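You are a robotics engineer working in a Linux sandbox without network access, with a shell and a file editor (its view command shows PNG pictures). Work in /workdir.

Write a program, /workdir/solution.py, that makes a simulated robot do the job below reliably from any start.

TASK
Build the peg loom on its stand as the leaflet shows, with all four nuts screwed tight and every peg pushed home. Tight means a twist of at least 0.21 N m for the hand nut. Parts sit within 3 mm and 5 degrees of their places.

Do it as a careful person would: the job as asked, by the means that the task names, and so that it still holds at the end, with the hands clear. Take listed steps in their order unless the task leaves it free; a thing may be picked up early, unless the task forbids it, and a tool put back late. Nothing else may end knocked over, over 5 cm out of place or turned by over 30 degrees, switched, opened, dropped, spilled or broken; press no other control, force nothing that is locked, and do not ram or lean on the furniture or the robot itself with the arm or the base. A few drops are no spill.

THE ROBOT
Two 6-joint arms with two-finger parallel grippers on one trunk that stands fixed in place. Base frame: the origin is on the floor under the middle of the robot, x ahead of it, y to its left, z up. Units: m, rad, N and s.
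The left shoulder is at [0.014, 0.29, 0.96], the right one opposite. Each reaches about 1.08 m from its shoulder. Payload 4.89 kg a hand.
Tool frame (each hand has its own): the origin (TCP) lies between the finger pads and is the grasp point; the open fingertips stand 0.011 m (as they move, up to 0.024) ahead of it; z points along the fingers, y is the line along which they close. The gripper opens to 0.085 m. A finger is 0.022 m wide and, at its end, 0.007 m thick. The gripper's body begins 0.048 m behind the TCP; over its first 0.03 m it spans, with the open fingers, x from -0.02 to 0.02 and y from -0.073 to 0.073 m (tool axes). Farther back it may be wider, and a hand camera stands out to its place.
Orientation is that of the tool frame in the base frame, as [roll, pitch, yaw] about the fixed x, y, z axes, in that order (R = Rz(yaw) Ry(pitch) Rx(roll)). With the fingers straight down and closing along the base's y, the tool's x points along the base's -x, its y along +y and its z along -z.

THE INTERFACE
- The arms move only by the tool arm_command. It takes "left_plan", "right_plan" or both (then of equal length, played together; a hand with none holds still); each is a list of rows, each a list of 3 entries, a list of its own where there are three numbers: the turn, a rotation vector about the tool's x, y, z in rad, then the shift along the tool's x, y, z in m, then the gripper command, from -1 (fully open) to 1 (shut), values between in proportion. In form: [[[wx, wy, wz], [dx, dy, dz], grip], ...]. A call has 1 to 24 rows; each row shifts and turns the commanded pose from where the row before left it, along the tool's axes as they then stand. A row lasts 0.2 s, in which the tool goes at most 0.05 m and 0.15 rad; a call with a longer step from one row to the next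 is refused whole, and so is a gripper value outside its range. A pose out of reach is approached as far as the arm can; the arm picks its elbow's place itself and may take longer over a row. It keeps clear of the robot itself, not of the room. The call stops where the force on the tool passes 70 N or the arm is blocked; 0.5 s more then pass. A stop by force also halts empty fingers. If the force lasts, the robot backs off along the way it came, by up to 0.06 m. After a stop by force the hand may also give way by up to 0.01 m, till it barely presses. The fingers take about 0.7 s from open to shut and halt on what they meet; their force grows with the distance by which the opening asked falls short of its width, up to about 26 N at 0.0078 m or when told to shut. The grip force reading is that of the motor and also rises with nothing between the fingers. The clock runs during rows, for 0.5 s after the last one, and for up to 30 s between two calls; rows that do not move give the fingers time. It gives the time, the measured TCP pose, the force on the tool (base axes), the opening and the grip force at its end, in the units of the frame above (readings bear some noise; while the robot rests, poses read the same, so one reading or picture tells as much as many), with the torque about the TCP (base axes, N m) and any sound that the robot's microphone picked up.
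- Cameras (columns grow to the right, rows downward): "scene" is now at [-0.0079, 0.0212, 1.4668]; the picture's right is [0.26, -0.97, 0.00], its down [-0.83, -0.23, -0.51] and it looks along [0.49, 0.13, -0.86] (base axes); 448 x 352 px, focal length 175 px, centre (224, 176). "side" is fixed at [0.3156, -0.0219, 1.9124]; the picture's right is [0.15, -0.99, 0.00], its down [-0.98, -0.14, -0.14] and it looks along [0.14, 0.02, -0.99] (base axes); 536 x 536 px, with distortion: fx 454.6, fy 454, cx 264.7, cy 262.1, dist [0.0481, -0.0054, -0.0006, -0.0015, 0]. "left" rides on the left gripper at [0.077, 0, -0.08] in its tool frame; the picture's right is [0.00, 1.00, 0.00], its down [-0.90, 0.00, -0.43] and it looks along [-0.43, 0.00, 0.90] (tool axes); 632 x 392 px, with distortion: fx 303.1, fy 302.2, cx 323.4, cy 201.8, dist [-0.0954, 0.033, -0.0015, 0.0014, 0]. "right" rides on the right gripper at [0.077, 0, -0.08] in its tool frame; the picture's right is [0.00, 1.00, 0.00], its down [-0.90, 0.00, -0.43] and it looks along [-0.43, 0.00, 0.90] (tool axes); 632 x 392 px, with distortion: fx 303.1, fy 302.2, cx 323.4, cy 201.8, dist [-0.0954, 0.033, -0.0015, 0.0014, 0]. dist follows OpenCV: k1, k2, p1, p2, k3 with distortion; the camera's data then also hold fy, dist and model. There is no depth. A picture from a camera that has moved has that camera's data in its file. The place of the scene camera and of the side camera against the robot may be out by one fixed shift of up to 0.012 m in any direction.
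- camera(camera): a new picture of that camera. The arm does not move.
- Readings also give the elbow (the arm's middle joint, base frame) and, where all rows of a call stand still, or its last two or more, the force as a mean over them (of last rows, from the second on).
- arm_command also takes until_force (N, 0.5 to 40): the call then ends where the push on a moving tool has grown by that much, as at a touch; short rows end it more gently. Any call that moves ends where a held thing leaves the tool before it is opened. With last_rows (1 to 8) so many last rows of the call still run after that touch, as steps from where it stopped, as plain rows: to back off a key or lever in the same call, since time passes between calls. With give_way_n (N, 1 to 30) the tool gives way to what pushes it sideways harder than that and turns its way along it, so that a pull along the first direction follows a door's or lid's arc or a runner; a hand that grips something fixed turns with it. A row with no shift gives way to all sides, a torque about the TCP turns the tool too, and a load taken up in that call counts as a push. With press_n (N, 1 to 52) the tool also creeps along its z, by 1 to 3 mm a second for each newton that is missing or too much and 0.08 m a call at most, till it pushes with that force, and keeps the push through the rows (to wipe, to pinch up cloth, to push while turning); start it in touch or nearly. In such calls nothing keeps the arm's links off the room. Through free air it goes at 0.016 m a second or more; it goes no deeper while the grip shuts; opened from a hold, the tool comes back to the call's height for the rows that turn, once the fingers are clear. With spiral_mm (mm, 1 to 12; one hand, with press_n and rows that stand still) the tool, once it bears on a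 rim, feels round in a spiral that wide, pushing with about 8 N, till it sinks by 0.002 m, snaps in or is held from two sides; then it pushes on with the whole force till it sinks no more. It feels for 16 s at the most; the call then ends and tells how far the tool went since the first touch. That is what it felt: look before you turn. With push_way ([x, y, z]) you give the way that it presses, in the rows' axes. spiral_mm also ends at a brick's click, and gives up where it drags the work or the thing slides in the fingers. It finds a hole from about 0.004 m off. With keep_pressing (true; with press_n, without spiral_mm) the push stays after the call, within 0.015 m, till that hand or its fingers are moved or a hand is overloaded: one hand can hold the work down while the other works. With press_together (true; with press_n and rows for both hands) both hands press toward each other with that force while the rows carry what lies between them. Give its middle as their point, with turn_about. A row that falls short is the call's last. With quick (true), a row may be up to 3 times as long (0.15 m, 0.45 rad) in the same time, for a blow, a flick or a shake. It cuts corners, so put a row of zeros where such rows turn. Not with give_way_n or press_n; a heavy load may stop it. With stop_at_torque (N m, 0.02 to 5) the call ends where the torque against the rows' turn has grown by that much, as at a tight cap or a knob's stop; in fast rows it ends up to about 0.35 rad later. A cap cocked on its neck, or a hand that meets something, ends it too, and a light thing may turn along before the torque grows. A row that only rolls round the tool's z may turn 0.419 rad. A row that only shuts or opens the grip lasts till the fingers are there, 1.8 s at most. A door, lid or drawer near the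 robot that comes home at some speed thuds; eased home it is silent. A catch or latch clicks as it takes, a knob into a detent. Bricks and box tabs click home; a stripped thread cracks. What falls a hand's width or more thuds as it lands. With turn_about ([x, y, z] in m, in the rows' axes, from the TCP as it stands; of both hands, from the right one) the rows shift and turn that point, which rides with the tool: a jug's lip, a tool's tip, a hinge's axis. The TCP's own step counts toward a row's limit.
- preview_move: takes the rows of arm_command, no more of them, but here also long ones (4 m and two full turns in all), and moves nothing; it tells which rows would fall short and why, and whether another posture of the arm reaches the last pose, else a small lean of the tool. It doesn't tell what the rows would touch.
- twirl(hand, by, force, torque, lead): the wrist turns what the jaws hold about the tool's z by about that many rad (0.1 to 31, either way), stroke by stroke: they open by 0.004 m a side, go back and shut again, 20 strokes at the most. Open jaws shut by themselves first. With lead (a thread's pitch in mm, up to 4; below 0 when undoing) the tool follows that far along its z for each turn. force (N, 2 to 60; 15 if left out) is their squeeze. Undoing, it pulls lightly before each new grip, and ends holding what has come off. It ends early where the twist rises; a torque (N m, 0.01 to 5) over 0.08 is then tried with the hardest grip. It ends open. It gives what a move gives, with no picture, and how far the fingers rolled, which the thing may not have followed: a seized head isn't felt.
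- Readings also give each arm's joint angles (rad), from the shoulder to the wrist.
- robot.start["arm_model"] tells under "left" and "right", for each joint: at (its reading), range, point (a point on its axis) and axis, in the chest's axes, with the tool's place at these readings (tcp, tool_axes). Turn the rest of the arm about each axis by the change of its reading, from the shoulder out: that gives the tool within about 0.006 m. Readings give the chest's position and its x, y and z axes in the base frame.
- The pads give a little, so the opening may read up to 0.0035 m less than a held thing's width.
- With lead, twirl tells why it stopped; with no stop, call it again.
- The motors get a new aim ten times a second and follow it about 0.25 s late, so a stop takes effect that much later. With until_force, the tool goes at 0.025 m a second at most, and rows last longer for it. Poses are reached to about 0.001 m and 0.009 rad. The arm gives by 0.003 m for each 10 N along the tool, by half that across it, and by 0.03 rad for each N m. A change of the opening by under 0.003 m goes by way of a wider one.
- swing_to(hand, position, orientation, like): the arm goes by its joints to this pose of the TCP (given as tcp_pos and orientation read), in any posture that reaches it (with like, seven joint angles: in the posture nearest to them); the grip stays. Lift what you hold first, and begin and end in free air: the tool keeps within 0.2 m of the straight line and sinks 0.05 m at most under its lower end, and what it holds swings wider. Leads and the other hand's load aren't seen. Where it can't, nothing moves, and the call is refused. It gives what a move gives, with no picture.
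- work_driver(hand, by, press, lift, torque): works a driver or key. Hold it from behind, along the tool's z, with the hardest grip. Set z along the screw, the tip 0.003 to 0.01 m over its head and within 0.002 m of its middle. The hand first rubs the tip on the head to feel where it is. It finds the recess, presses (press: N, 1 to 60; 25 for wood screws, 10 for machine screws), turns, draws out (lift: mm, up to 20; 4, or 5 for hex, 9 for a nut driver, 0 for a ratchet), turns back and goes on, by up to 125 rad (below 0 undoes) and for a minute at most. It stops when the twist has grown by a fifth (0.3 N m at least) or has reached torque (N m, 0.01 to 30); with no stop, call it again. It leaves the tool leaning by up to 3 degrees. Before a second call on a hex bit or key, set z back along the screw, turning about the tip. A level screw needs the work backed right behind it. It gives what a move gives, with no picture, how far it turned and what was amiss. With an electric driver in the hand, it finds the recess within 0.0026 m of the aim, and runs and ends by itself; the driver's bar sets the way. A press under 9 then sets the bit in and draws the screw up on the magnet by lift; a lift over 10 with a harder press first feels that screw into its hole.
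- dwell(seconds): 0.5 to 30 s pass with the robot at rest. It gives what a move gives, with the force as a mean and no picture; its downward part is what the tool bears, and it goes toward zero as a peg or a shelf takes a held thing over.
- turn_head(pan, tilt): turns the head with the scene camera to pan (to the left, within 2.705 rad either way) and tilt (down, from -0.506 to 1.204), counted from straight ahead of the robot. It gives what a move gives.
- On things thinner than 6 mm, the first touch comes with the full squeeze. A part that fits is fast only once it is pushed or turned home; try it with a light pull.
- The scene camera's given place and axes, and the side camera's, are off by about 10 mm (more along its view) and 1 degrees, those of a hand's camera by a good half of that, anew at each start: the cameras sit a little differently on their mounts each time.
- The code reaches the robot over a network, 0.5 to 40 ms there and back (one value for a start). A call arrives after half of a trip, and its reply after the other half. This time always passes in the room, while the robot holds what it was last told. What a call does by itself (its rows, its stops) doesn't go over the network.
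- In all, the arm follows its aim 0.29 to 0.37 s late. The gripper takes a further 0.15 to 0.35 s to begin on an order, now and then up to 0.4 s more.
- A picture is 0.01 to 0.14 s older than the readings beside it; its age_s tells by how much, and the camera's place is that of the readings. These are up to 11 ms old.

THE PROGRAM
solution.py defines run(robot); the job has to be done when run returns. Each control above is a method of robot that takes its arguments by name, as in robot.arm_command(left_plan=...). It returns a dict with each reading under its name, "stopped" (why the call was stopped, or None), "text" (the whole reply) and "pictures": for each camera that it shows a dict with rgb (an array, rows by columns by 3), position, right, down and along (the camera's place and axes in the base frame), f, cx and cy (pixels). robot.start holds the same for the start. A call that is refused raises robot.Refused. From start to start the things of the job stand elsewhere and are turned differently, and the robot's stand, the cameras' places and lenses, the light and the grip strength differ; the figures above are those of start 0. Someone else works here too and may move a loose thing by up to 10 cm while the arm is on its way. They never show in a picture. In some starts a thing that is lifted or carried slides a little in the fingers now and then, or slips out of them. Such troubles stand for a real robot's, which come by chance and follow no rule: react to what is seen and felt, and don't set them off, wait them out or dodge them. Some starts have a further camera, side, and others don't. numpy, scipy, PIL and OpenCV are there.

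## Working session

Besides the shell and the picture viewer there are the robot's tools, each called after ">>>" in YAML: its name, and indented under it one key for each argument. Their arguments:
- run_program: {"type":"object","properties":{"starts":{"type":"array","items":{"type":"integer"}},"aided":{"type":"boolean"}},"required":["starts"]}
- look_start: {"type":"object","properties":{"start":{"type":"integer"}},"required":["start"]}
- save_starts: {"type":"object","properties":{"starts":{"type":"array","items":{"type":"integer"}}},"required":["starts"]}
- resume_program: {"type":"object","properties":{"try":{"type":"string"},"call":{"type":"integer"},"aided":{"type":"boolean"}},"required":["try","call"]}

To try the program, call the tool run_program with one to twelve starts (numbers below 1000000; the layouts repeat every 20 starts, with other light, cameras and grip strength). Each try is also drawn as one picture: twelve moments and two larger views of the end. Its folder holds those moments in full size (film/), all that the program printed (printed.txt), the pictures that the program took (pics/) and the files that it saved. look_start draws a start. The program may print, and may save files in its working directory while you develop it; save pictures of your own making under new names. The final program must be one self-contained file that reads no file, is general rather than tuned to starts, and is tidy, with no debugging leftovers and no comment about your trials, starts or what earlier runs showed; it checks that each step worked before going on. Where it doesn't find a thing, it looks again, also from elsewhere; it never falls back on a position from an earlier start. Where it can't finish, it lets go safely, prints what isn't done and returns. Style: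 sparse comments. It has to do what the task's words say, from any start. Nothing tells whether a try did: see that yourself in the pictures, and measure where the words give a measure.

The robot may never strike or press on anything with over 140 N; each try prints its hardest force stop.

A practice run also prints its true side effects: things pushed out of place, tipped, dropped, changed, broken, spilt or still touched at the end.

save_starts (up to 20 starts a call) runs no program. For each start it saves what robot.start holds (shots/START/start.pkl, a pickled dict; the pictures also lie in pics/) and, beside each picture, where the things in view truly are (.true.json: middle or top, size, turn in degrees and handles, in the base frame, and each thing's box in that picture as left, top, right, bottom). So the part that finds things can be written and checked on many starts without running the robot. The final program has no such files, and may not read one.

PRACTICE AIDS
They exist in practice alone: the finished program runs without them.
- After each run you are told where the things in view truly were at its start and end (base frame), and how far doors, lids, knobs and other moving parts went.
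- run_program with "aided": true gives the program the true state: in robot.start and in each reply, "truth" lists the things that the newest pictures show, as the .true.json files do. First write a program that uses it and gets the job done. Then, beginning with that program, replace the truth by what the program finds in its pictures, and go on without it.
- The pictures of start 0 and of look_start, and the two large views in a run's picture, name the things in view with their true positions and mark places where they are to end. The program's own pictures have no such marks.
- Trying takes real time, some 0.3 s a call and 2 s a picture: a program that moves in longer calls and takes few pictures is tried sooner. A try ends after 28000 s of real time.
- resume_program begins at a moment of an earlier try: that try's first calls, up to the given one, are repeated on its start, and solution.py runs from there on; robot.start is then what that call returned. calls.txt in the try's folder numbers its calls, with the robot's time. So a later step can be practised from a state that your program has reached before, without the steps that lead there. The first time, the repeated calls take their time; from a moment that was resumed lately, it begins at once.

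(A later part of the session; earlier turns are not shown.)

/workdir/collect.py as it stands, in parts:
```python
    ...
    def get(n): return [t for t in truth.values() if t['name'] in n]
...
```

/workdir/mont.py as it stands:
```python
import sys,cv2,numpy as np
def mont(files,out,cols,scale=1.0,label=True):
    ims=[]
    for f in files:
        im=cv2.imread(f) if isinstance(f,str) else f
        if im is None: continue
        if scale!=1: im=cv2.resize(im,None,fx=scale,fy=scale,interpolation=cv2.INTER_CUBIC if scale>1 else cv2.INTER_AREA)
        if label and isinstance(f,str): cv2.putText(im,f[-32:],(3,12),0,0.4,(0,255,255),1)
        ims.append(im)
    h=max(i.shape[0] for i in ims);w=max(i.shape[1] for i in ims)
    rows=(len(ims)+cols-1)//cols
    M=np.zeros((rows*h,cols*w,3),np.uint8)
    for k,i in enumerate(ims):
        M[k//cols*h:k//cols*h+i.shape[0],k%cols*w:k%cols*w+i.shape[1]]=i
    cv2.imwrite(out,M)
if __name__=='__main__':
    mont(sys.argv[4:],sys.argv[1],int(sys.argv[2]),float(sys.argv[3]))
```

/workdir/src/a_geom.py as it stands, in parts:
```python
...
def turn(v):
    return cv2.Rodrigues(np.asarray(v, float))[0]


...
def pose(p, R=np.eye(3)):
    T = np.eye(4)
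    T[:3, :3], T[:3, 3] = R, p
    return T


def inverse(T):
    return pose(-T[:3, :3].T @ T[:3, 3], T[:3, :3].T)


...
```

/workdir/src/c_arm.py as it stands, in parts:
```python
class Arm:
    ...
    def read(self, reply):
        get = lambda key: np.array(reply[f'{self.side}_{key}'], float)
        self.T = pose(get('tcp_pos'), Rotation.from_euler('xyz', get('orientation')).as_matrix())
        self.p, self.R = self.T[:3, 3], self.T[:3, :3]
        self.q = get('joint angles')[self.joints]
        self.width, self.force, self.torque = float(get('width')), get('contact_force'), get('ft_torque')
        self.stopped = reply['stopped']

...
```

>>> run_program:
  starts: [22,24,26,29,31,33,34,37,38,21]
  aided: true

```text
start 22: the program ran to its end; ended at 75 s after 67 calls; force stops 0; side effects: none; picture: runs/019_start22/film.png
truly, at the start (base frame, m): loom stand middle [0.479, 0.205, 0.773], turned -178.0 degrees; notched rail middle [0.431, 0.357, 0.749], turned -176.0 degrees; peg bar middle [0.402, 0.408, 0.749], turned 0.0 degrees; lease rod middle [0.244, 0.15, 0.758], turned -107.0 degrees; warp peg middle [0.595, -0.186, 0.76], turned 149.0 degrees; warp peg middle [0.339, -0.136, 0.76], turned -21.0 degrees; warp peg middle [0.293, -0.137, 0.76], turned 166.0 degrees; warp peg middle [0.365, -0.079, 0.76], turned 9.0 degrees; warp peg middle [0.549, -0.027, 0.76], turned -148.0 degrees; notched rail middle [0.337, 0.472, 0.749], turned 0.0 degrees; peg bar middle [0.4, 0.536, 0.749], turned -9.0 degrees; lease rod middle [0.286, 0.138, 0.758], turned -107.0 degrees; warp peg middle [0.319, -0.085, 0.76], turned -137.0 degrees; warp peg middle [0.354, -0.225, 0.76], turned -111.0 degrees; warp peg middle [0.383,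 -0.143, 0.76], turned 135.0 degrees; warp peg middle [0.241, -0.085, 0.76], turned -58.0 degrees
truly, at the end (base frame, m): loom stand middle [0.479, 0.205, 0.773], turned -178.0 degrees; notched rail middle [0.431, 0.357, 0.749], turned -176.0 degrees; peg bar middle [0.402, 0.408, 0.749], turned 0.0 degrees; lease rod middle [0.244, 0.15, 0.758], turned -107.0 degrees; warp peg middle [0.595, -0.186, 0.76], turned 149.0 degrees; warp peg middle [0.339, -0.136, 0.76], turned -21.0 degrees; warp peg middle [0.293, -0.137, 0.76], turned 166.0 degrees; warp peg middle [0.365, -0.079, 0.76], turned 9.0 degrees; warp peg middle [0.549, -0.027, 0.76], turned -148.0 degrees; notched rail middle [0.337, 0.472, 0.749], turned 0.0 degrees; peg bar middle [0.4, 0.536, 0.749], turned -9.0 degrees; lease rod middle [0.286, 0.138, 0.758], turned -107.0 degrees; warp peg middle [0.319, -0.085, 0.76], turned -137.0 degrees; warp peg middle [0.354, -0.225, 0.76], turned -111.0 degrees; warp peg middle [0.383, -0.143, 0.76], turned 135.0 degrees; warp peg middle [0.241, -0.085, 0.76], turned -58.0 degrees
bad left [0.3  0.38 0.9 ] 0.010938988390413143 None

start 24: the program ran to its end; ended at 78 s after 67 calls; force stops 0; side effects: none; picture: runs/019_start24/film.png
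truly, at the start (base frame, m): loom stand middle [0.525, 0.139, 0.773], turned -4.0 degrees; notched rail middle [0.44, 0.282, 0.749], turned 0.0 degrees; peg bar middle [0.479, 0.33, 0.749], turned -3.0 degrees; lease rod middle [0.318, 0.132, 0.758], turned -92.0 degrees; warp peg middle [0.258, -0.261, 0.76], turned 132.0 degrees; warp peg middle [0.424, -0.14, 0.76], turned 72.0 degrees; warp peg middle [0.61, -0.076, 0.76], turned 19.0 degrees; warp peg middle [0.459, -0.022, 0.76], turned -72.0 degrees; warp peg middle [0.431, -0.259, 0.76], turned 118.0 degrees; notched rail middle [0.509, 0.514, 0.749], turned 6.0 degrees; peg bar middle [0.437, 0.414, 0.749], turned 11.0 degrees; lease rod middle [0.362, 0.131, 0.758], turned -92.0 degrees; warp peg middle [0.508, -0.01, 0.76], turned 177.0 degrees; warp peg middle [0.393, -0.027, 0.76], turned -89.0 degrees; warp peg middle [0.336, -0.112, 0.76], turned -130.0 degrees; warp peg middle [0.602, -0.014, 0.76], turned 108.0 degrees
truly, at the end (base frame, m): loom stand middle [0.525, 0.139, 0.773], turned -4.0 degrees; notched rail middle [0.44, 0.282, 0.749], turned 0.0 degrees; peg bar middle [0.479, 0.33, 0.749], turned -3.0 degrees; lease rod middle [0.318, 0.132, 0.758], turned -92.0 degrees; warp peg middle [0.258, -0.261, 0.76], turned 132.0 degrees; warp peg middle [0.424, -0.14, 0.76], turned 72.0 degrees; warp peg middle [0.61, -0.076, 0.76], turned 19.0 degrees; warp peg middle [0.459, -0.022, 0.76], turned -72.0 degrees; warp peg middle [0.431, -0.259, 0.76], turned 118.0 degrees; notched rail middle [0.509, 0.514, 0.749], turned 6.0 degrees; peg bar middle [0.437, 0.414, 0.749], turned 11.0 degrees; lease rod middle [0.362, 0.131, 0.758], turned -92.0 degrees; warp peg middle [0.508, -0.01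, 0.76], turned 177.0 degrees; warp peg middle [0.393, -0.027, 0.76], turned -89.0 degrees; warp peg middle [0.336, -0.112, 0.76], turned -130.0 degrees; warp peg middle [0.602, -0.014, 0.76], turned 108.0 degrees

start 26: the program ran to its end; ended at 78 s after 67 calls; force stops 0; side effects: none; picture: runs/019_start26/film.png
truly, at the start (base frame, m): loom stand middle [0.574, 0.175, 0.773], turned -90.0 degrees; notched rail middle [0.582, 0.338, 0.749], turned -6.0 degrees; peg bar middle [0.538, 0.396, 0.749], turned -2.0 degrees; lease rod middle [0.334, 0.161, 0.758], turned -82.0 degrees; warp peg middle [0.314, -0.012, 0.76], turned 138.0 degrees; warp peg middle [0.655, -0.06, 0.76], turned -150.0 degrees; warp peg middle [0.407, -0.072, 0.76], turned 45.0 degrees; warp peg middle [0.668, 0.018, 0.76], turned 119.0 degrees; warp peg middle [0.381, -0.03, 0.76], turned 18.0 degrees; notched rail middle [0.559, 0.484, 0.749], turned -9.0 degrees; peg bar middle [0.493, 0.562, 0.749], turned -5.0 degrees; lease rod middle [0.377, 0.167, 0.758], turned -82.0 degrees; warp peg middle [0.495, -0.186, 0.746], turned 92.0 degrees; warp peg middle [0.63, -0.172, 0.76], turned -86.0 degrees; warp peg middle [0.632, 0.015, 0.76], turned -117.0 degrees; warp peg middle [0.43, -0.127, 0.76], turned 136.0 degrees
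truly, at the end (base frame, m): loom stand middle [0.574, 0.175, 0.773], turned -90.0 degrees; notched rail middle [0.582, 0.338, 0.749], turned -6.0 degrees; peg bar middle [0.538, 0.396, 0.749], turned -2.0 degrees; lease rod middle [0.334, 0.161, 0.758], turned -82.0 degrees; warp peg middle [0.314, -0.012, 0.76], turned 138.0 degrees; warp peg middle [0.655, -0.06, 0.76], turned -150.0 degrees; warp peg middle [0.407, -0.072, 0.76], turned 45.0 degrees; warp peg middle [0.668, 0.018, 0.76], turned 119.0 degrees; warp peg middle [0.381, -0.03, 0.76], turned 18.0 degrees; notched rail middle [0.559, 0.484, 0.749], turned -9.0 degrees; peg bar middle [0.493, 0.562, 0.749], turned -5.0 degrees; lease rod middle [0.377, 0.167, 0.758], turned -82.0 degrees; warp peg middle [0.495, -0.186, 0.746], turned 92.0 degrees; warp peg middle [0.63, -0.172, 0.76], turned -86.0 degrees; warp peg middle [0.632, 0.015, 0.76], turned -117.0 degrees; warp peg middle [0.43, -0.127, 0.76], turned 136.0 degrees

start 29: the program ran to its end; ended at 79 s after 67 calls; force stops 0; side effects: none; picture: runs/019_start29/film.png
truly, at the start (base frame, m): loom stand middle [0.478, 0.209, 0.773], turned -92.0 degrees; notched rail middle [0.388, 0.39, 0.749], turned -174.0 degrees; peg bar middle [0.433, 0.448, 0.749], turned -1.0 degrees; lease rod middle [0.29, 0.21, 0.758], turned -90.0 degrees; warp peg middle [0.613, 0.064, 0.76], turned -170.0 degrees; warp peg middle [0.422, -0.142, 0.76], turned 171.0 degrees; warp peg middle [0.278, -0.006, 0.76], turned -40.0 degrees; warp peg middle [0.28, 0.062, 0.76], turned 97.0 degrees; warp peg middle [0.347, 0.042, 0.76], turned 126.0 degrees; notched rail middle [0.44, 0.5, 0.749], turned 0.0 degrees; peg bar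 middle [0.376, 0.574, 0.749], turned 167.0 degrees; lease rod middle [0.334, 0.21, 0.758], turned -90.0 degrees; warp peg middle [0.338, -0.104, 0.76], turned -47.0 degrees; warp peg middle [0.626, -0.004, 0.76], turned -39.0 degrees; warp peg middle [0.284, -0.081, 0.76], turned 160.0 degrees; warp peg middle [0.44, -0.039, 0.76], turned -111.0 degrees
truly, at the end (base frame, m): loom stand middle [0.478, 0.209, 0.773], turned -92.0 degrees; notched rail middle [0.388, 0.39, 0.749], turned -174.0 degrees; peg bar middle [0.433, 0.448, 0.749], turned -1.0 degrees; lease rod middle [0.29, 0.21, 0.758], turned -90.0 degrees; warp peg middle [0.613, 0.064, 0.76], turned -170.0 degrees; warp peg middle [0.422, -0.142, 0.76], turned 171.0 degrees; warp peg middle [0.278, -0.006, 0.76], turned -40.0 degrees; warp peg middle [0.28, 0.062, 0.76], turned 97.0 degrees; warp peg middle [0.347, 0.042, 0.76], turned 126.0 degrees; notched rail middle [0.44, 0.5, 0.749], turned 0.0 degrees; peg bar middle [0.376, 0.574, 0.749], turned 167.0 degrees; lease rod middle [0.334, 0.21, 0.758], turned -90.0 degrees; warp peg middle [0.338, -0.104, 0.76], turned -47.0 degrees; warp peg middle [0.626, -0.004, 0.76], turned -39.0 degrees; warp peg middle [0.284, -0.081, 0.76], turned 160.0 degrees; warp peg middle [0.44, -0.039, 0.76], turned -111.0 degrees

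start 31: the program ran to its end; ended at 85 s after 67 calls; force stops 0; side effects: none; picture: runs/019_start31/film.png
truly, at the start (base frame, m): loom stand middle [0.565, 0.244, 0.773], turned -88.0 degrees; notched rail middle [0.471, 0.434, 0.749], turned 2.0 degrees; peg bar middle [0.458, 0.485, 0.749], turned 0.0 degrees; lease rod middle [0.323, 0.255, 0.758], turned -91.0 degrees; warp peg middle [0.496, -0.112, 0.76], turned -161.0 degrees; warp peg middle [0.335, 0.103, 0.76], turned -94.0 degrees; warp peg middle [0.641, 0.057, 0.76], turned 173.0 degrees; warp peg middle [0.496, 0.089, 0.76], turned -8.0 degrees; warp peg middle [0.484, 0.058, 0.76], turned -176.0 degrees; notched rail middle [0.543, 0.544, 0.749], turned 1.0 degrees; peg bar middle [0.562, 0.639, 0.749], turned -22.0 degrees; lease rod middle [0.367, 0.254, 0.758], turned -91.0 degrees; warp peg middle [0.672, -0.119, 0.76], turned -12.0 degrees; warp peg middle [0.48, -0.068, 0.76], turned -108.0 degrees; warp peg middle [0.371, 0.066, 0.76], turned 71.0 degrees; warp peg middle [0.716, 0.002, 0.76], turned 168.0 degrees
truly, at the end (base frame, m): loom stand middle [0.565, 0.244, 0.773], turned -88.0 degrees; notched rail middle [0.471, 0.434, 0.749], turned 2.0 degrees; peg bar middle [0.458, 0.485, 0.749], turned 0.0 degrees; lease rod middle [0.323, 0.255, 0.758], turned -91.0 degrees; warp peg middle [0.496, -0.112, 0.76], turned -161.0 degrees; warp peg middle [0.335, 0.103, 0.76], turned -94.0 degrees; warp peg middle [0.641, 0.057, 0.76], turned 173.0 degrees; warp peg middle [0.496, 0.089, 0.76], turned -8.0 degrees; warp peg middle [0.484, 0.058, 0.76], turned -176.0 degrees; notched rail middle [0.543, 0.544, 0.749], turned 1.0 degrees; peg bar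 middle [0.562, 0.639, 0.749], turned -22.0 degrees; lease rod middle [0.367, 0.254, 0.758], turned -91.0 degrees; warp peg middle [0.672, -0.119, 0.76], turned -12.0 degrees; warp peg middle [0.48, -0.068, 0.76], turned -108.0 degrees; warp peg middle [0.371, 0.066, 0.76], turned 71.0 degrees; warp peg middle [0.716, 0.002, 0.76], turned 168.0 degrees

start 33: the program ran to its end; ended at 80 s after 67 calls; force stops 0; side effects: none; picture: runs/019_start33/film.png
truly, at the start (base frame, m): loom stand middle [0.43, 0.19, 0.773], turned -90.0 degrees; notched rail middle [0.311, 0.367, 0.749], turned 178.0 degrees; peg bar middle [0.345, 0.436, 0.749], turned -4.0 degrees; lease rod middle [0.223, 0.208, 0.758], turned -89.0 degrees; warp peg middle [0.55, -0.047, 0.76], turned -126.0 degrees; warp peg middle [0.222, 0.025, 0.76], turned -94.0 degrees; warp peg middle [0.289, -0.177, 0.76], turned -81.0 degrees; warp peg middle [0.396, -0.11, 0.76], turned -74.0 degrees; warp peg middle [0.254, 0.049, 0.76], turned 157.0 degrees; notched rail middle [0.418, 0.503, 0.749], turned -2.0 degrees; peg bar middle [0.344, 0.577, 0.749], turned -11.0 degrees; lease rod middle [0.267, 0.209, 0.758], turned -89.0 degrees; warp peg middle [0.344, -0.119, 0.76], turned -103.0 degrees; warp peg middle [0.552, 0.043, 0.76], turned -137.0 degrees; warp peg middle [0.251, -0.075, 0.76], turned -35.0 degrees; warp peg middle [0.382, -0.02, 0.76], turned -129.0 degrees
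truly, at the end (base frame, m): loom stand middle [0.43, 0.19, 0.773], turned -90.0 degrees; notched rail middle [0.311, 0.367, 0.749], turned 178.0 degrees; peg bar middle [0.345, 0.436, 0.749], turned -4.0 degrees; lease rod middle [0.223, 0.208, 0.758], turned -89.0 degrees; warp peg middle [0.55, -0.047, 0.76], turned -126.0 degrees; warp peg middle [0.222, 0.025, 0.76], turned -94.0 degrees; warp peg middle [0.289, -0.177, 0.76], turned -81.0 degrees; warp peg middle [0.396, -0.11, 0.76], turned -74.0 degrees; warp peg middle [0.254, 0.049, 0.76], turned 157.0 degrees; notched rail middle [0.418, 0.503, 0.749], turned -2.0 degrees; peg bar middle [0.344, 0.577, 0.749], turned -11.0 degrees; lease rod middle [0.267, 0.209, 0.758], turned -89.0 degrees; warp peg middle [0.344, -0.119, 0.76], turned -103.0 degrees; warp peg middle [0.552, 0.043, 0.76], turned -137.0 degrees; warp peg middle [0.251, -0.075, 0.76], turned -35.0 degrees; warp peg middle [0.382, -0.02, 0.76], turned -129.0 degrees
bad left [0.26 0.4  0.9 ] 0.051642143204187904 None

start 34: the program ran to its end; ended at 84 s after 67 calls; force stops 0; side effects: none; picture: runs/019_start34/film.png
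truly, at the start (base frame, m): loom stand middle [0.447, 0.213, 0.773], turned -91.0 degrees; notched rail middle [0.396, 0.372, 0.749], turned -3.0 degrees; peg bar middle [0.469, 0.456, 0.749], turned -15.0 degrees; lease rod middle [0.222, 0.175, 0.758], turned -91.0 degrees; warp peg middle [0.58, 0.101, 0.76], turned 22.0 degrees; warp peg middle [0.38, 0.056, 0.76], turned -58.0 degrees; warp peg middle [0.618, -0.071, 0.76], turned 152.0 degrees; warp peg middle [0.38, -0.043, 0.76], turned 172.0 degrees; warp peg middle [0.245, 0.026, 0.76], turned 71.0 degrees; notched rail middle [0.424, 0.553, 0.749], turned 2.0 degrees; peg bar middle [0.448, 0.615, 0.749], turned 6.0 degrees; lease rod middle [0.266, 0.175, 0.758], turned -91.0 degrees; warp peg middle [0.323, -0.055, 0.76], turned 153.0 degrees; warp peg middle [0.488, -0.18, 0.746], turned 161.0 degrees; warp peg middle [0.36, 0.008, 0.76], turned 73.0 degrees; warp peg middle [0.283, -0.108, 0.76], turned 69.0 degrees
truly, at the end (base frame, m): loom stand middle [0.447, 0.213, 0.773], turned -91.0 degrees; notched rail middle [0.396, 0.372, 0.749], turned -3.0 degrees; peg bar middle [0.469, 0.456, 0.749], turned -15.0 degrees; lease rod middle [0.222, 0.175, 0.758], turned -91.0 degrees; warp peg middle [0.58, 0.101, 0.76], turned 22.0 degrees; warp peg middle [0.38, 0.056, 0.76], turned -58.0 degrees; warp peg middle [0.618, -0.071, 0.76], turned 152.0 degrees; warp peg middle [0.38, -0.043, 0.76], turned 172.0 degrees; warp peg middle [0.245, 0.026, 0.76], turned 71.0 degrees; notched rail middle [0.424, 0.553, 0.749], turned 2.0 degrees; peg bar middle [0.448, 0.615, 0.749], turned 6.0 degrees; lease rod middle [0.266, 0.175, 0.758], turned -91.0 degrees; warp peg middle [0.323, -0.055,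 0.76], turned 153.0 degrees; warp peg middle [0.488, -0.18, 0.746], turned 161.0 degrees; warp peg middle [0.36, 0.008, 0.76], turned 73.0 degrees; warp peg middle [0.283, -0.108, 0.76], turned 69.0 degrees

start 37: the program ran to its end; ended at 81 s after 67 calls; force stops 0; side effects: none; picture: runs/019_start37/film.png
truly, at the start (base frame, m): loom stand middle [0.702, 0.087, 0.773], turned -133.0 degrees; notched rail middle [0.77, 0.265, 0.749], turned -58.0 degrees; peg bar middle [0.797, 0.341, 0.749], turned -45.0 degrees; lease rod middle [0.559, 0.219, 0.758], turned -135.0 degrees; warp peg middle [0.676, -0.263, 0.76], turned 99.0 degrees; warp peg middle [0.429, -0.009, 0.76], turned 57.0 degrees; warp peg middle [0.635, -0.11, 0.76], turned -130.0 degrees; warp peg middle [0.628, -0.148, 0.76], turned 103.0 degrees; warp peg middle [0.408, 0.02, 0.76], turned -165.0 degrees; notched rail middle [0.897, 0.329, 0.749], turned -45.0 degrees; peg bar middle [0.99, 0.332, 0.749], turned -58.0 degrees; lease rod middle [0.59, 0.188, 0.758], turned -135.0 degrees; warp peg middle [0.476, 0.084, 0.76], turned 36.0 degrees; warp peg middle [0.644, -0.297, 0.76], turned -168.0 degrees; warp peg middle [0.722, -0.094, 0.76], turned -17.0 degrees; warp peg middle [0.451, 0.043, 0.76], turned -172.0 degrees
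truly, at the end (base frame, m): loom stand middle [0.702, 0.087, 0.773], turned -133.0 degrees; notched rail middle [0.77, 0.265, 0.749], turned -58.0 degrees; peg bar middle [0.797, 0.341, 0.749], turned -45.0 degrees; lease rod middle [0.559, 0.219, 0.758], turned -135.0 degrees; warp peg middle [0.676, -0.263, 0.76], turned 99.0 degrees; warp peg middle [0.429, -0.009, 0.76], turned 57.0 degrees; warp peg middle [0.635, -0.11, 0.76], turned -130.0 degrees; warp peg middle [0.628, -0.148, 0.76], turned 103.0 degrees; warp peg middle [0.408, 0.02, 0.76], turned -165.0 degrees; notched rail middle [0.897, 0.329, 0.749], turned -45.0 degrees; peg bar middle [0.99, 0.332, 0.749], turned -58.0 degrees; lease rod middle [0.59, 0.188, 0.758], turned -135.0 degrees; warp peg middle [0.476, 0.084, 0.76], turned 36.0 degrees; warp peg middle [0.644, -0.297, 0.76], turned -168.0 degrees; warp peg middle [0.722, -0.094, 0.76], turned -17.0 degrees; warp peg middle [0.451, 0.043, 0.76], turned -172.0 degrees
bad right [ 0.35 -0.42  1.15] 0.009323089616645326 None

start 38: the program ran to its end; ended at 79 s after 67 calls; force stops 0; side effects: none; picture: runs/019_start38/film.png
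truly, at the start (base frame, m): loom stand middle [0.483, 0.223, 0.773], turned -87.0 degrees; notched rail middle [0.44, 0.382, 0.749], turned 0.0 degrees; peg bar middle [0.425, 0.432, 0.749], turned -179.0 degrees; lease rod middle [0.272, 0.217, 0.758], turned -94.0 degrees; warp peg middle [0.364, -0.063, 0.76], turned 56.0 degrees; warp peg middle [0.263, -0.055, 0.76], turned 152.0 degrees; warp peg middle [0.513, -0.175, 0.76], turned -122.0 degrees; warp peg middle [0.617, 0.086, 0.76], turned 20.0 degrees; warp peg middle [0.552, -0.035, 0.746], turned 102.0 degrees; notched rail middle [0.456, 0.518, 0.749], turned 3.0 degrees; peg bar middle [0.528, 0.601, 0.749], turned -9.0 degrees; lease rod middle [0.316, 0.214, 0.758], turned -94.0 degrees; warp peg middle [0.329, -0.114, 0.76], turned 94.0 degrees; warp peg middle [0.397, -0.063, 0.76], turned 92.0 degrees; warp peg middle [0.696, 0.056, 0.76], turned 121.0 degrees; warp peg middle [0.391, -0.126, 0.76], turned 77.0 degrees
truly, at the end (base frame, m): loom stand middle [0.483, 0.223, 0.773], turned -87.0 degrees; notched rail middle [0.44, 0.382, 0.749], turned 0.0 degrees; peg bar middle [0.425, 0.432, 0.749], turned -179.0 degrees; lease rod middle [0.272, 0.217, 0.758], turned -94.0 degrees; warp peg middle [0.364, -0.063, 0.76], turned 56.0 degrees; warp peg middle [0.263, -0.055, 0.76], turned 152.0 degrees; warp peg middle [0.513, -0.175, 0.76], turned -122.0 degrees; warp peg middle [0.617, 0.086, 0.76], turned 20.0 degrees; warp peg middle [0.552, -0.035, 0.746], turned 102.0 degrees; notched rail middle [0.456, 0.518, 0.749], turned 3.0 degrees; peg bar middle [0.528, 0.601, 0.749], turned -9.0 degrees; lease rod middle [0.316, 0.214, 0.758], turned -94.0 degrees; warp peg middle [0.329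, -0.114, 0.76], turned 94.0 degrees; warp peg middle [0.397, -0.063, 0.76], turned 92.0 degrees; warp peg middle [0.696, 0.056, 0.76], turned 121.0 degrees; warp peg middle [0.391, -0.126, 0.76], turned 77.0 degrees

start 21: the program ran to its end; ended at 78 s after 67 calls; force stops 0; side effects: none; picture: runs/019_start21/film.png
truly, at the start (base frame, m): loom stand middle [0.522, 0.174, 0.773], turned -92.0 degrees; notched rail middle [0.465, 0.337, 0.749], turned 1.0 degrees; peg bar middle [0.668, 0.423, 0.749], turned -166.0 degrees; lease rod middle [0.323, 0.178, 0.758], turned -86.0 degrees; warp peg middle [0.488, -0.17, 0.76], turned -115.0 degrees; warp peg middle [0.5, 0.028, 0.76], turned 51.0 degrees; warp peg middle [0.354, -0.064, 0.76], turned 116.0 degrees; warp peg middle [0.673, -0.156, 0.76], turned 173.0 degrees; warp peg middle [0.637, -0.035, 0.76], turned -173.0 degrees; notched rail middle [0.512, 0.557, 0.749], turned 180.0 degrees; peg bar middle [0.607, 0.499, 0.749], turned -1.0 degrees; lease rod middle [0.367, 0.181, 0.758], turned -86.0 degrees; warp peg middle [0.67, 0.01, 0.76], turned 157.0 degrees; warp peg middle [0.371, -0.104, 0.76], turned -116.0 degrees; warp peg middle [0.628, -0.099, 0.76], turned -111.0 degrees; warp peg middle [0.733, -0.22, 0.76], turned 146.0 degrees
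truly, at the end (base frame, m): loom stand middle [0.522, 0.174, 0.773], turned -92.0 degrees; notched rail middle [0.465, 0.337, 0.749], turned 1.0 degrees; peg bar middle [0.668, 0.423, 0.749], turned -166.0 degrees; lease rod middle [0.323, 0.178, 0.758], turned -86.0 degrees; warp peg middle [0.488, -0.17, 0.76], turned -115.0 degrees; warp peg middle [0.5, 0.028, 0.76], turned 51.0 degrees; warp peg middle [0.354, -0.064, 0.76], turned 116.0 degrees; warp peg middle [0.673, -0.156, 0.76], turned 173.0 degrees; warp peg middle [0.637, -0.035, 0.76], turned -173.0 degrees; notched rail middle [0.512, 0.557, 0.749], turned 180.0 degrees; peg bar middle [0.607, 0.499, 0.749], turned -1.0 degrees; lease rod middle [0.367, 0.181, 0.758], turned -86.0 degrees; warp peg middle [0.67, 0.01, 0.76], turned 157.0 degrees; warp peg middle [0.371, -0.104, 0.76], turned -116.0 degrees; warp peg middle [0.628, -0.099, 0.76], turned -111.0 degrees; warp peg middle [0.733, -0.22, 0.76], turned 146.0 degrees
bad right [ 0.55 -0.15  1.15] 0.010517128885774734 None
```

```bash
cd /workdir; python3 - <<'E'
import pickle,glob,cv2
from mont import mont
ims=[]
for d in sorted(glob.glob('runs/01[89]_start*')):
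    L=pickle.load(open(d+'/data.pkl','rb'))['log']
    for side in('left','right'):
        l=[l for l in L if l['side']==side and l['tag']=='cal'][0]
        im=l['pic']['rgb'][:,:,::-1].copy();cv2.putText(im,d[-8:]+side,(5,20),0,0.7,(0,0,255),2);ims.append(im)
mont(ims,'v/a.png',4,0.72)
E
```

```text
(no output)
```

View /workdir/v/a.png

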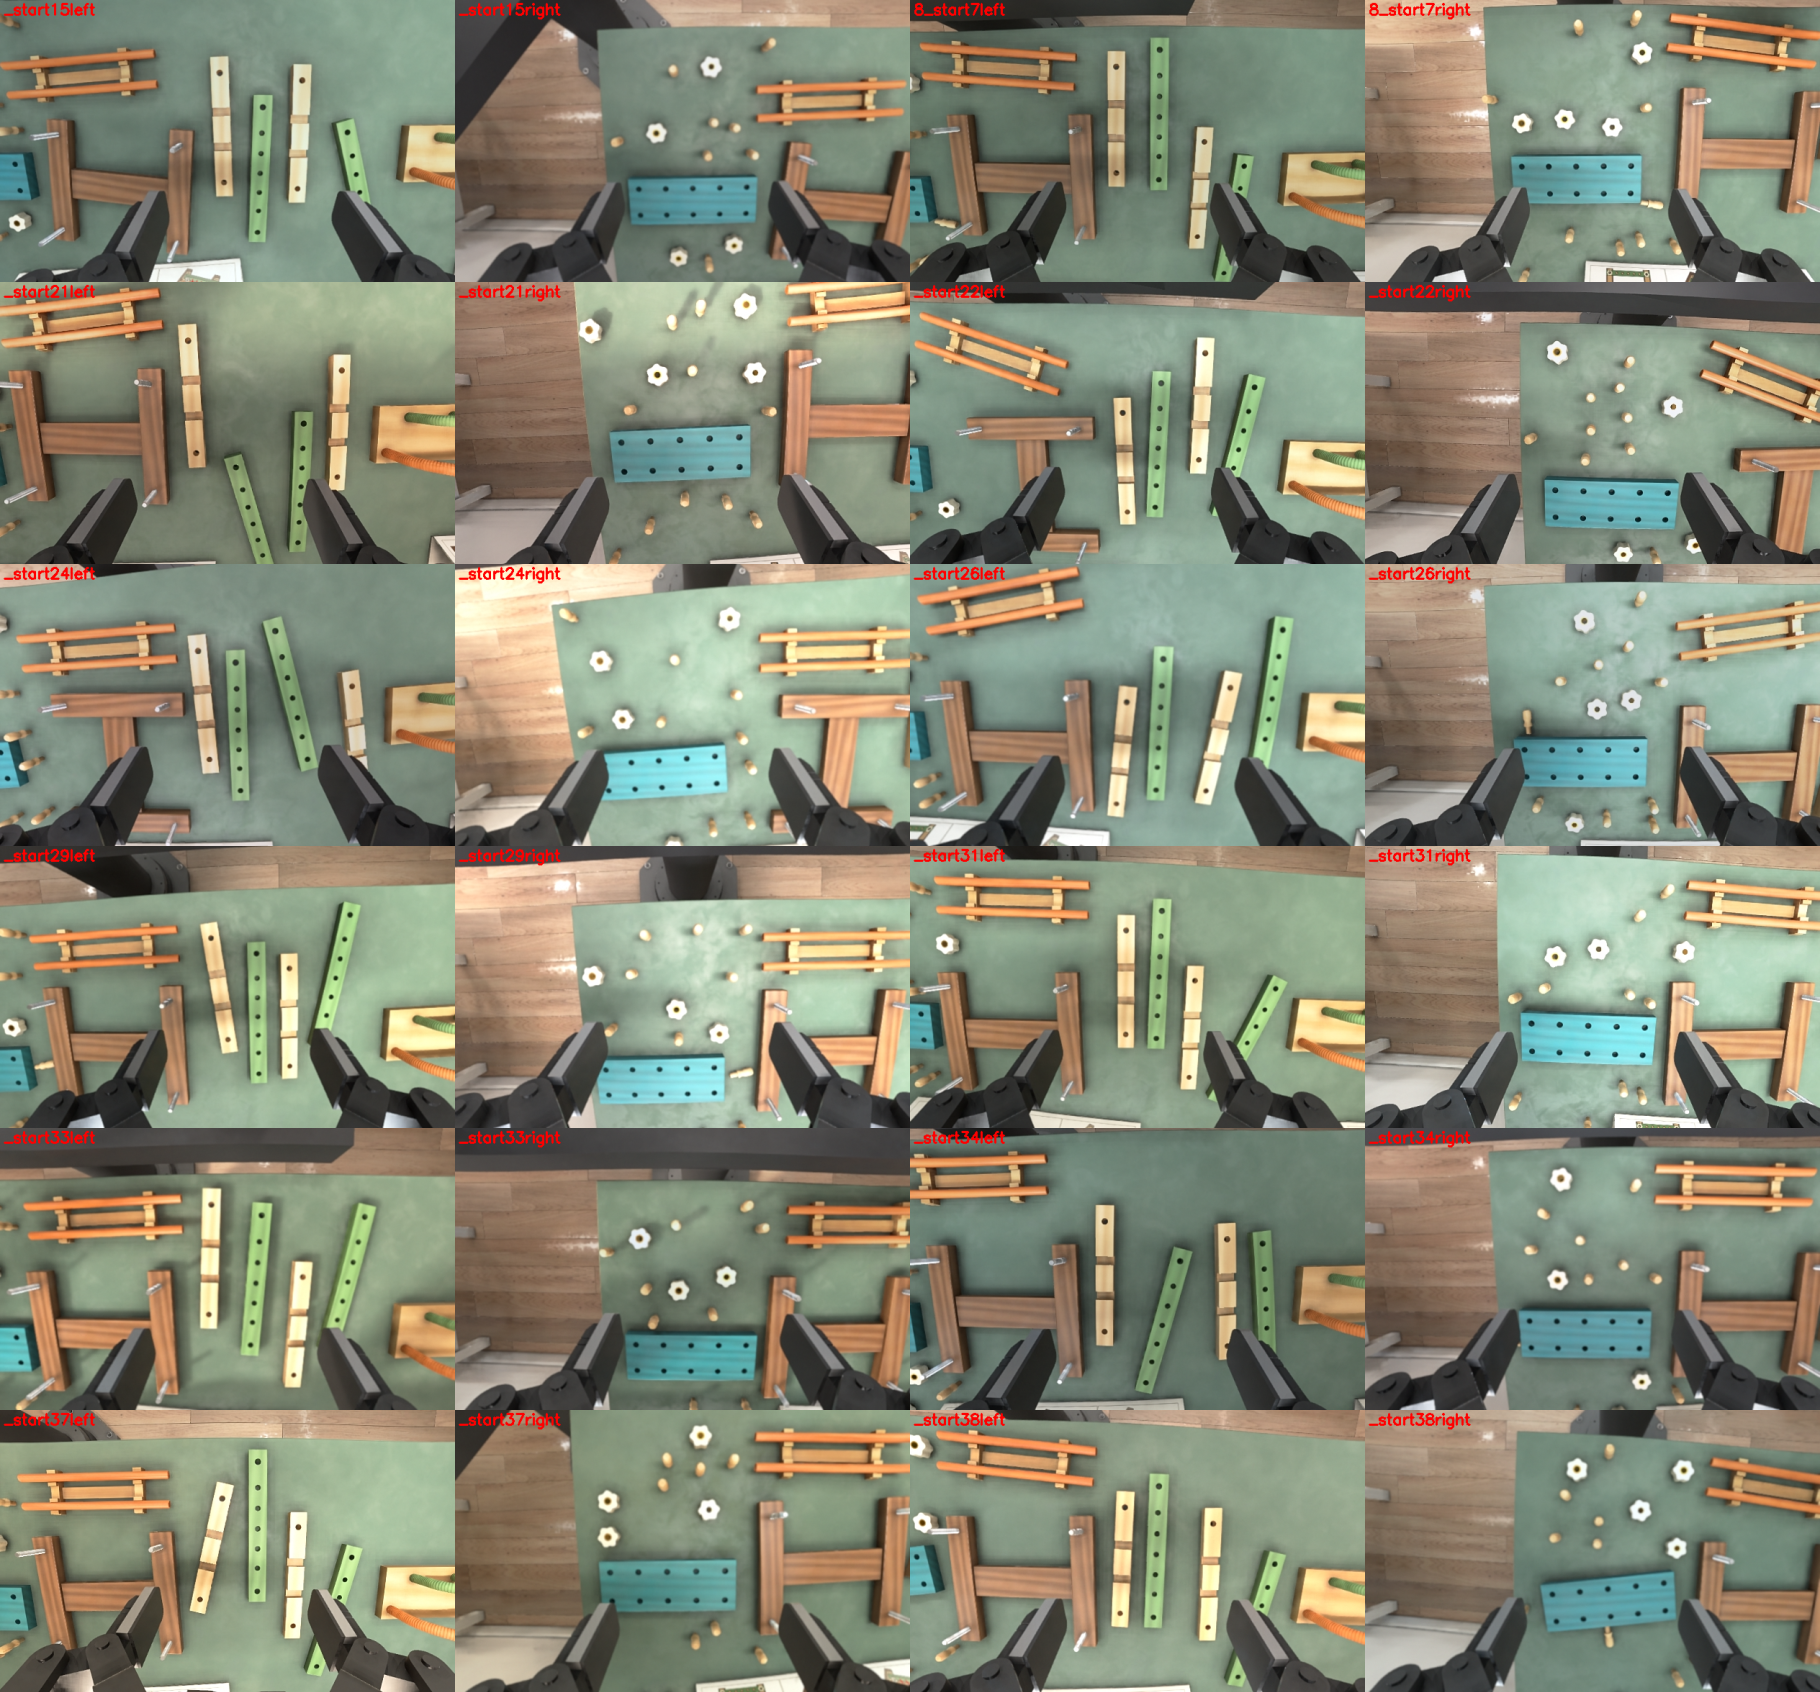

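```bash
cd /workdir; cat > src/b_view.py <<'E'

class View:
    """One picture of a hand camera, freed of distortion, with the hand's pose when it was taken."""

    def __init__(self, picture, arm):
        self.arm, self.hand, self.width = arm, arm.T, arm.width
        u, _, vt = np.linalg.svd(np.array([picture[k] for k in ('right', 'down', 'along')]).T)
        self.given = pose(picture['position'], u @ vt)
        self.K = np.array([[picture['f'], 0, picture['cx']], [0, picture.get('fy', picture['f']), picture['cy']], [0, 0, 1]])
        rgb = np.ascontiguousarray(picture['rgb'])
        self.size = rgb.shape[1::-1]
        maps = cv2.initUndistortRectifyMap(self.K, np.array(picture.get('dist', np.zeros(5)), float), None, self.K, self.size, cv2.CV_32FC1)
        self.rgb = cv2.remap(rgb.astype(np.float32), *maps, cv2.INTER_CUBIC, borderMode=cv2.BORDER_REPLICATE).clip(0, 255)
        self.remount(arm.mount)

    def remount(self, mount):
        self.T = self.given @ pose(mount[:3], turn(mount[3:]))
        self.p = self.T[:3, 3]
        self.P = self.K @ inverse(self.T)[:3]

    def project(self, points):
        h = np.asarray(points) @ self.P[:, :3].T + self.P[:, 3]
        return h[..., :2] / np.maximum(h[..., 2:], 1e-3)

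    def onto(self, uv, z):
        """Where the rays of these pixels meet the height z."""
        uv = np.asarray(uv, float)
        rays = np.concatenate([uv, np.ones(uv.shape[:-1] + (1,))], -1) @ np.linalg.inv(self.P[:, :3]).T
        return self.p + rays * (z - self.p[2]) / np.minimum(rays[..., 2:], -1e-3)

    @staticmethod
    def sample(image, uv):
        flat = uv.reshape(-1, uv.shape[-2], 2).astype(np.float32)
        return cv2.remap(image, flat, None, cv2.INTER_LINEAR).reshape(uv.shape[:-1] + image.shape[2:])

E
cat > dev.py <<'E'
import sys,glob,pickle,importlib,os,time
src=''.join(open(f).read() for f in sorted(glob.glob('/workdir/src/*.py')))
open('/workdir/full.py','w').write(src)
from full import *
import full
from mont import mont
np.set_printoptions(precision=4,suppress=True,linewidth=170)
DIRS=sorted(glob.glob('/workdir/runs/01[89]_start*'))
class FA:
    def __init__(s,side): s.side=side;s.mount=np.zeros(6);s.load=None;s.tone=None
def load(d,mounts=True):
    D=pickle.load(open(d+'/data.pkl','rb'));A={s:FA(s) for s in('left','right')};V=[]
    if mounts and os.path.exists(d+'/m.pkl'):
        m=pickle.load(open(d+'/m.pkl','rb'))
        for s in A:A[s].mount=m[s]
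    for l in D['log']:
        a=A[l['side']];a.T=l['T'];a.width=l['width'];v=View(l['pic'],a);v.tag=l['tag'];v.side=l['side'];V.append(v)
    return V,D['truth'],A
def bgr(v): return v.rgb[:,:,::-1].astype(np.uint8).copy()
E
python3 - <<'E'
from dev import *
def feats(v):
    L=np.log(cv2.GaussianBlur(v.rgb,(0,0),0.8)+6)
    a=L[...,0]-L[...,1];b=L[...,2]-L[...,1];l=L[...,1]
    return a,b,l
ims=[]
for d in DIRS:
    V,T,A=load(d)
    for v in (V[4],V[17]):
        a,b,l=feats(v)
        m=(a<-0.08)&(a>-0.45)&(b<0.03)&(b>-0.35)&(l>3.8)
        a0,b0,l0=[np.median(x[m]) for x in(a,b,l)]
        print(d[-8:],v.side,np.round([a0,b0,np.exp(l0)],2),np.percentile(a[m]-a0,[2,98]).round(2),np.percentile(b[m]-b0,[2,98]).round(2))
        H=np.zeros((300,300,3));N=np.zeros((300,300))
        x=((a-a0+0.8)*150).astype(int).clip(0,299);y=((0.5-(b-b0))*150).astype(int).clip(0,299)
        np.add.at(H,(y,x),v.rgb[...,::-1]);np.add.at(N,(y,x),1)
        im=np.where(N[...,None]>1,H/np.maximum(N,1)[...,None],0).astype(np.uint8)
        for k in range(-4,7): 
            im[:,int((k*0.2+0.8)*150)]|=50 if k else 100
            if 0<=int((0.5+k*0.2)*150)<300: im[int((0.5+k*0.2)*150)]|=50 if k else 100
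        ims.append(im)
mont(ims,'v/a.png',6,1.0)
E
```

```text
_start15 left [ -0.16  -0.11 147.34] [-0.07  0.05] [-0.22  0.03]Traceback (most recent call last):
  File "<stdin>", line 19, in <module>
IndexError: index 300 is out of bounds for axis 1 with size 300
```

View /workdir/v/a.png

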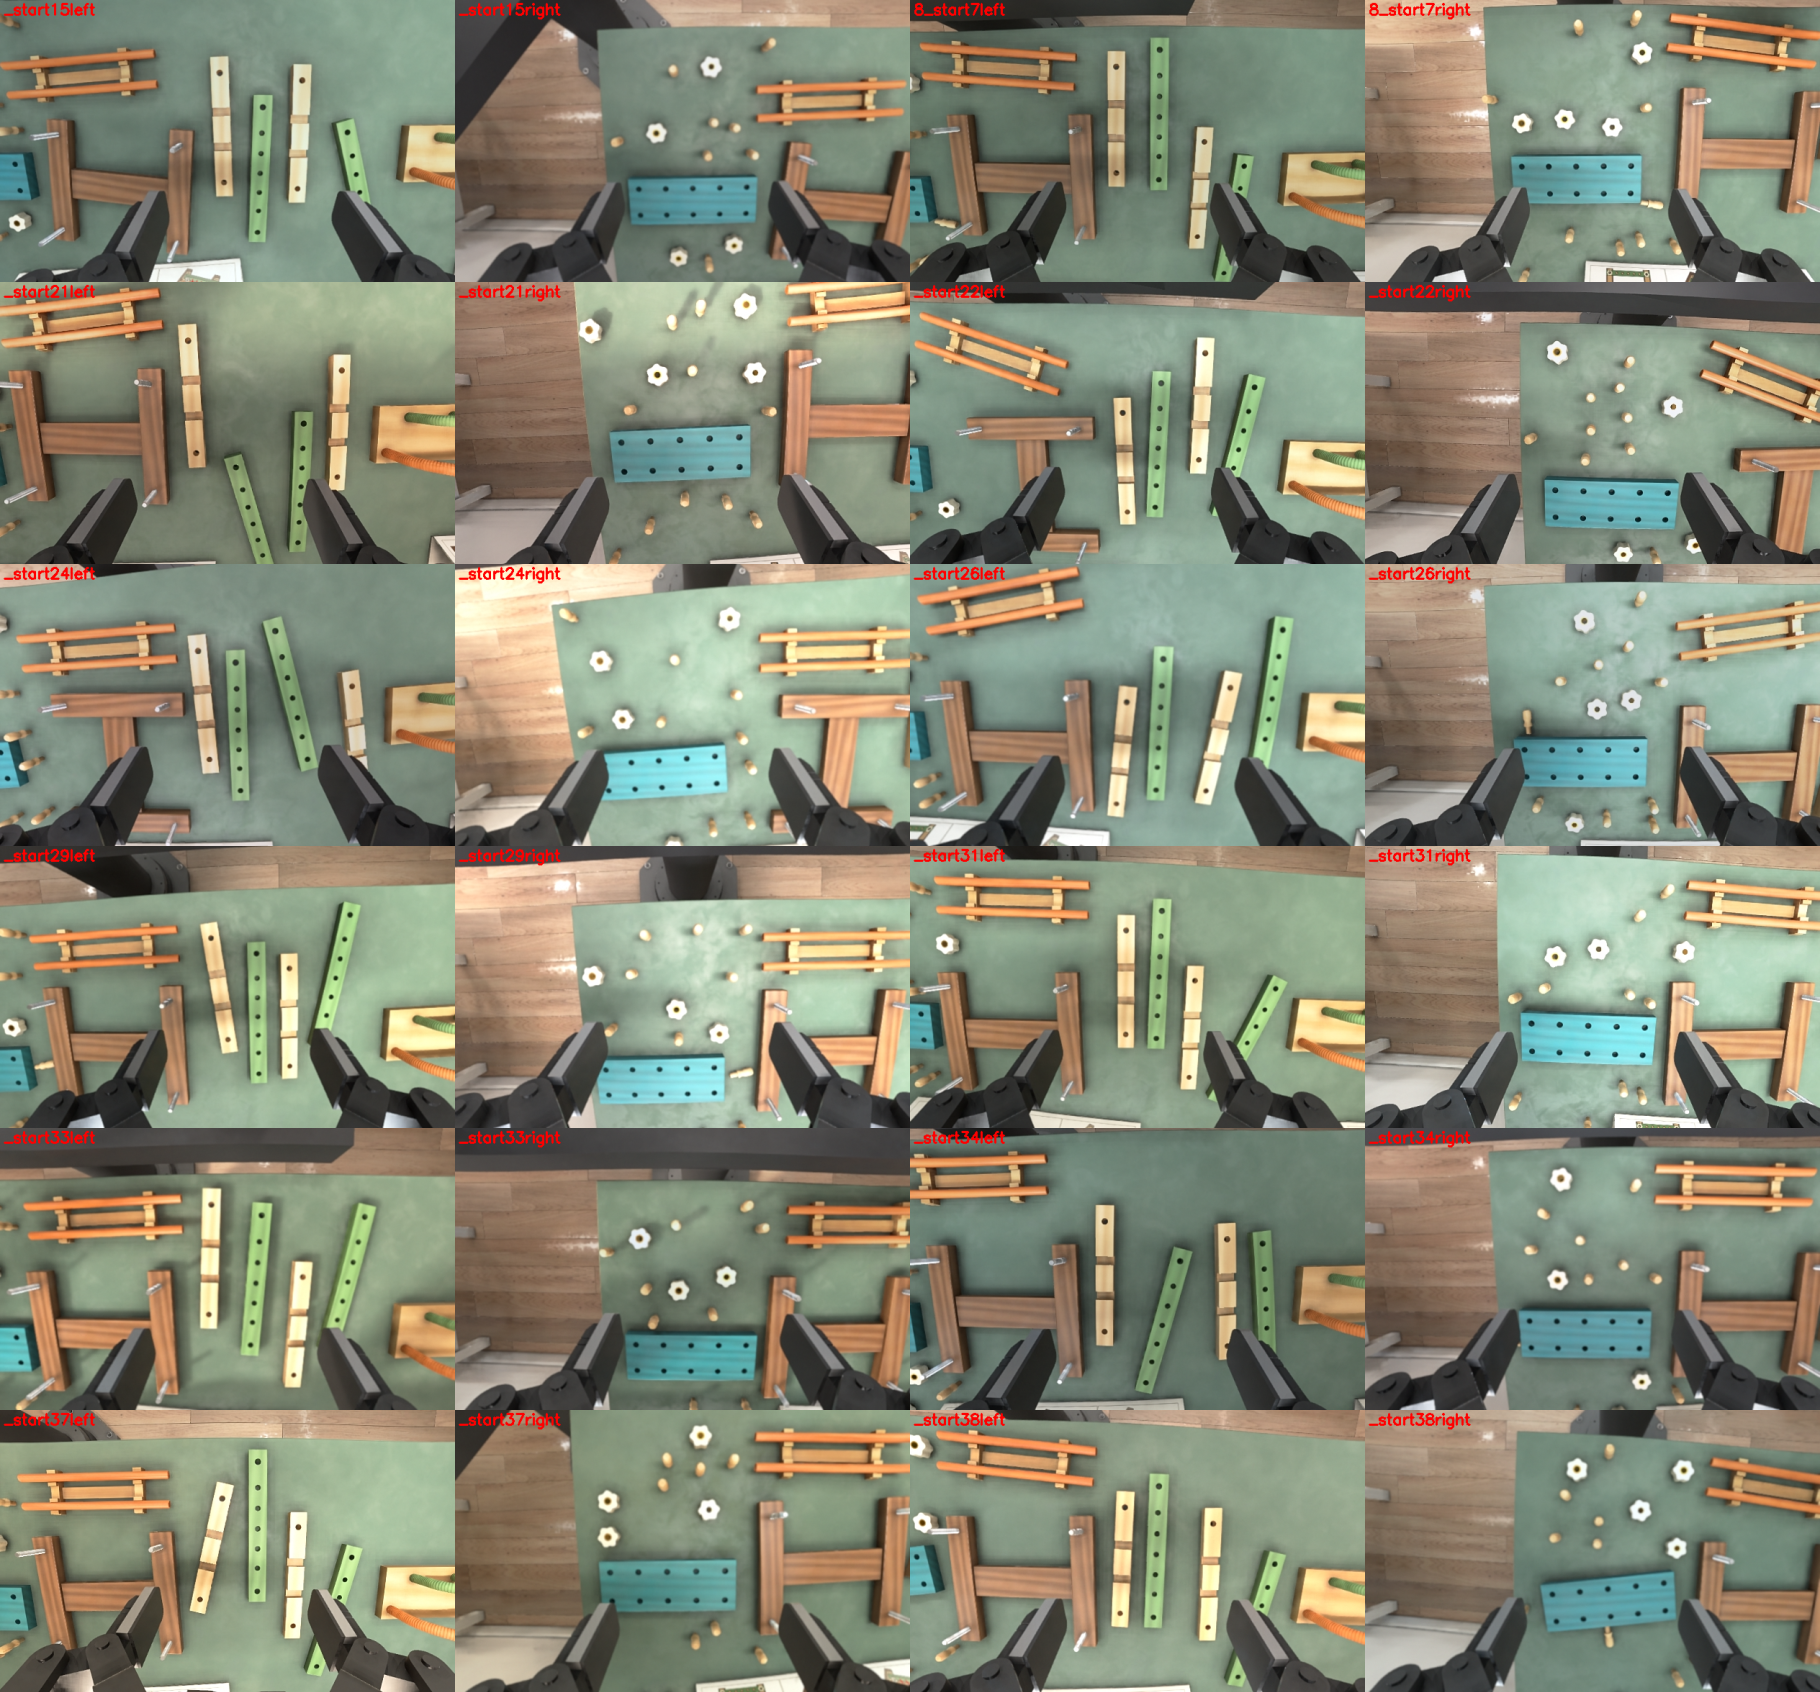

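```bash
cd /workdir; cat > t1.py <<'E'
from dev import *
def feats(v):
    L=np.log(cv2.GaussianBlur(v.rgb,(0,0),0.8)+6)
    return L[...,0]-L[...,1],L[...,2]-L[...,1],L[...,1]
ims=[]
for d in DIRS[::2]+DIRS[3:4]+DIRS[5:6]:
    V,T,A=load(d)
    for v in (V[4],V[17]):
        a,b,l=feats(v)
        m=(a<-0.08)&(a>-0.45)&(b<0.03)&(b>-0.35)&(l>3.8)
        a0,b0,l0=[np.median(x[m]) for x in(a,b,l)]
        print(d[-8:],v.side,np.round([a0,b0,np.exp(l0)],2),np.percentile(a[m]-a0,[2,98]).round(2),np.percentile(b[m]-b0,[2,98]).round(2))
        H=np.zeros((360,360,3));N=np.zeros((360,360))
        x=((a-a0+0.6)*200).astype(int).clip(0,359);y=((0.5-(b-b0))*200).astype(int).clip(0,359)
        np.add.at(H,(y,x),v.rgb[...,::-1]);np.add.at(N,(y,x),1)
        im=np.where(N[...,None]>1,H/np.maximum(N,1)[...,None],0).astype(np.uint8)
        for k in range(9): 
            im[:,k*40]|=50 if k-3 else 100
            im[k*40+20]|=50 if k-2 else 100
        ims.append(im)
mont(ims,'v/a.png',4,1.0)
E
python3 t1.py
```

```text
_start15 left [ -0.16  -0.11 147.34] [-0.07  0.05] [-0.22  0.03]
_start15 right [ -0.12  -0.11 140.8 ] [-0.04  0.04] [-0.03  0.03]
_start21 left [ -0.09  -0.19 178.07] [-0.05  0.01] [-0.15  0.04]
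_start21 right [ -0.09  -0.14 163.18] [-0.33  0.01] [-0.04  0.16]
_start24 left [ -0.12  -0.09 147.45] [-0.08  0.04] [-0.22  0.03]
_start24 right [ -0.14  -0.13 202.24] [-0.27  0.04] [-0.02  0.15]
_start29 left [ -0.13  -0.16 169.97] [-0.03  0.04] [-0.07  0.03]
_start29 right [ -0.12  -0.12 202.28] [-0.31  0.04] [-0.03  0.14]
_start33 left [ -0.1   -0.19 154.37] [-0.03  0.02] [-0.04  0.03]
_start33 right [ -0.11  -0.16 133.39] [-0.05  0.03] [-0.02  0.05]
_start37 left [ -0.11  -0.18 180.23] [-0.03  0.03] [-0.1   0.03]
_start37 right [ -0.11  -0.18 144.94] [-0.3   0.03] [-0.02  0.13]
_start22 left [ -0.16  -0.11 161.16] [-0.07  0.05] [-0.21  0.02]
_start22 right [ -0.12  -0.12 160.71] [-0.04  0.04] [-0.02  0.04]
_start26 left [ -0.17  -0.08 171.59] [-0.09  0.06] [-0.24  0.02]
_start26 right [ -0.16  -0.08 178.95] [-0.04  0.06] [-0.03  0.04]
```

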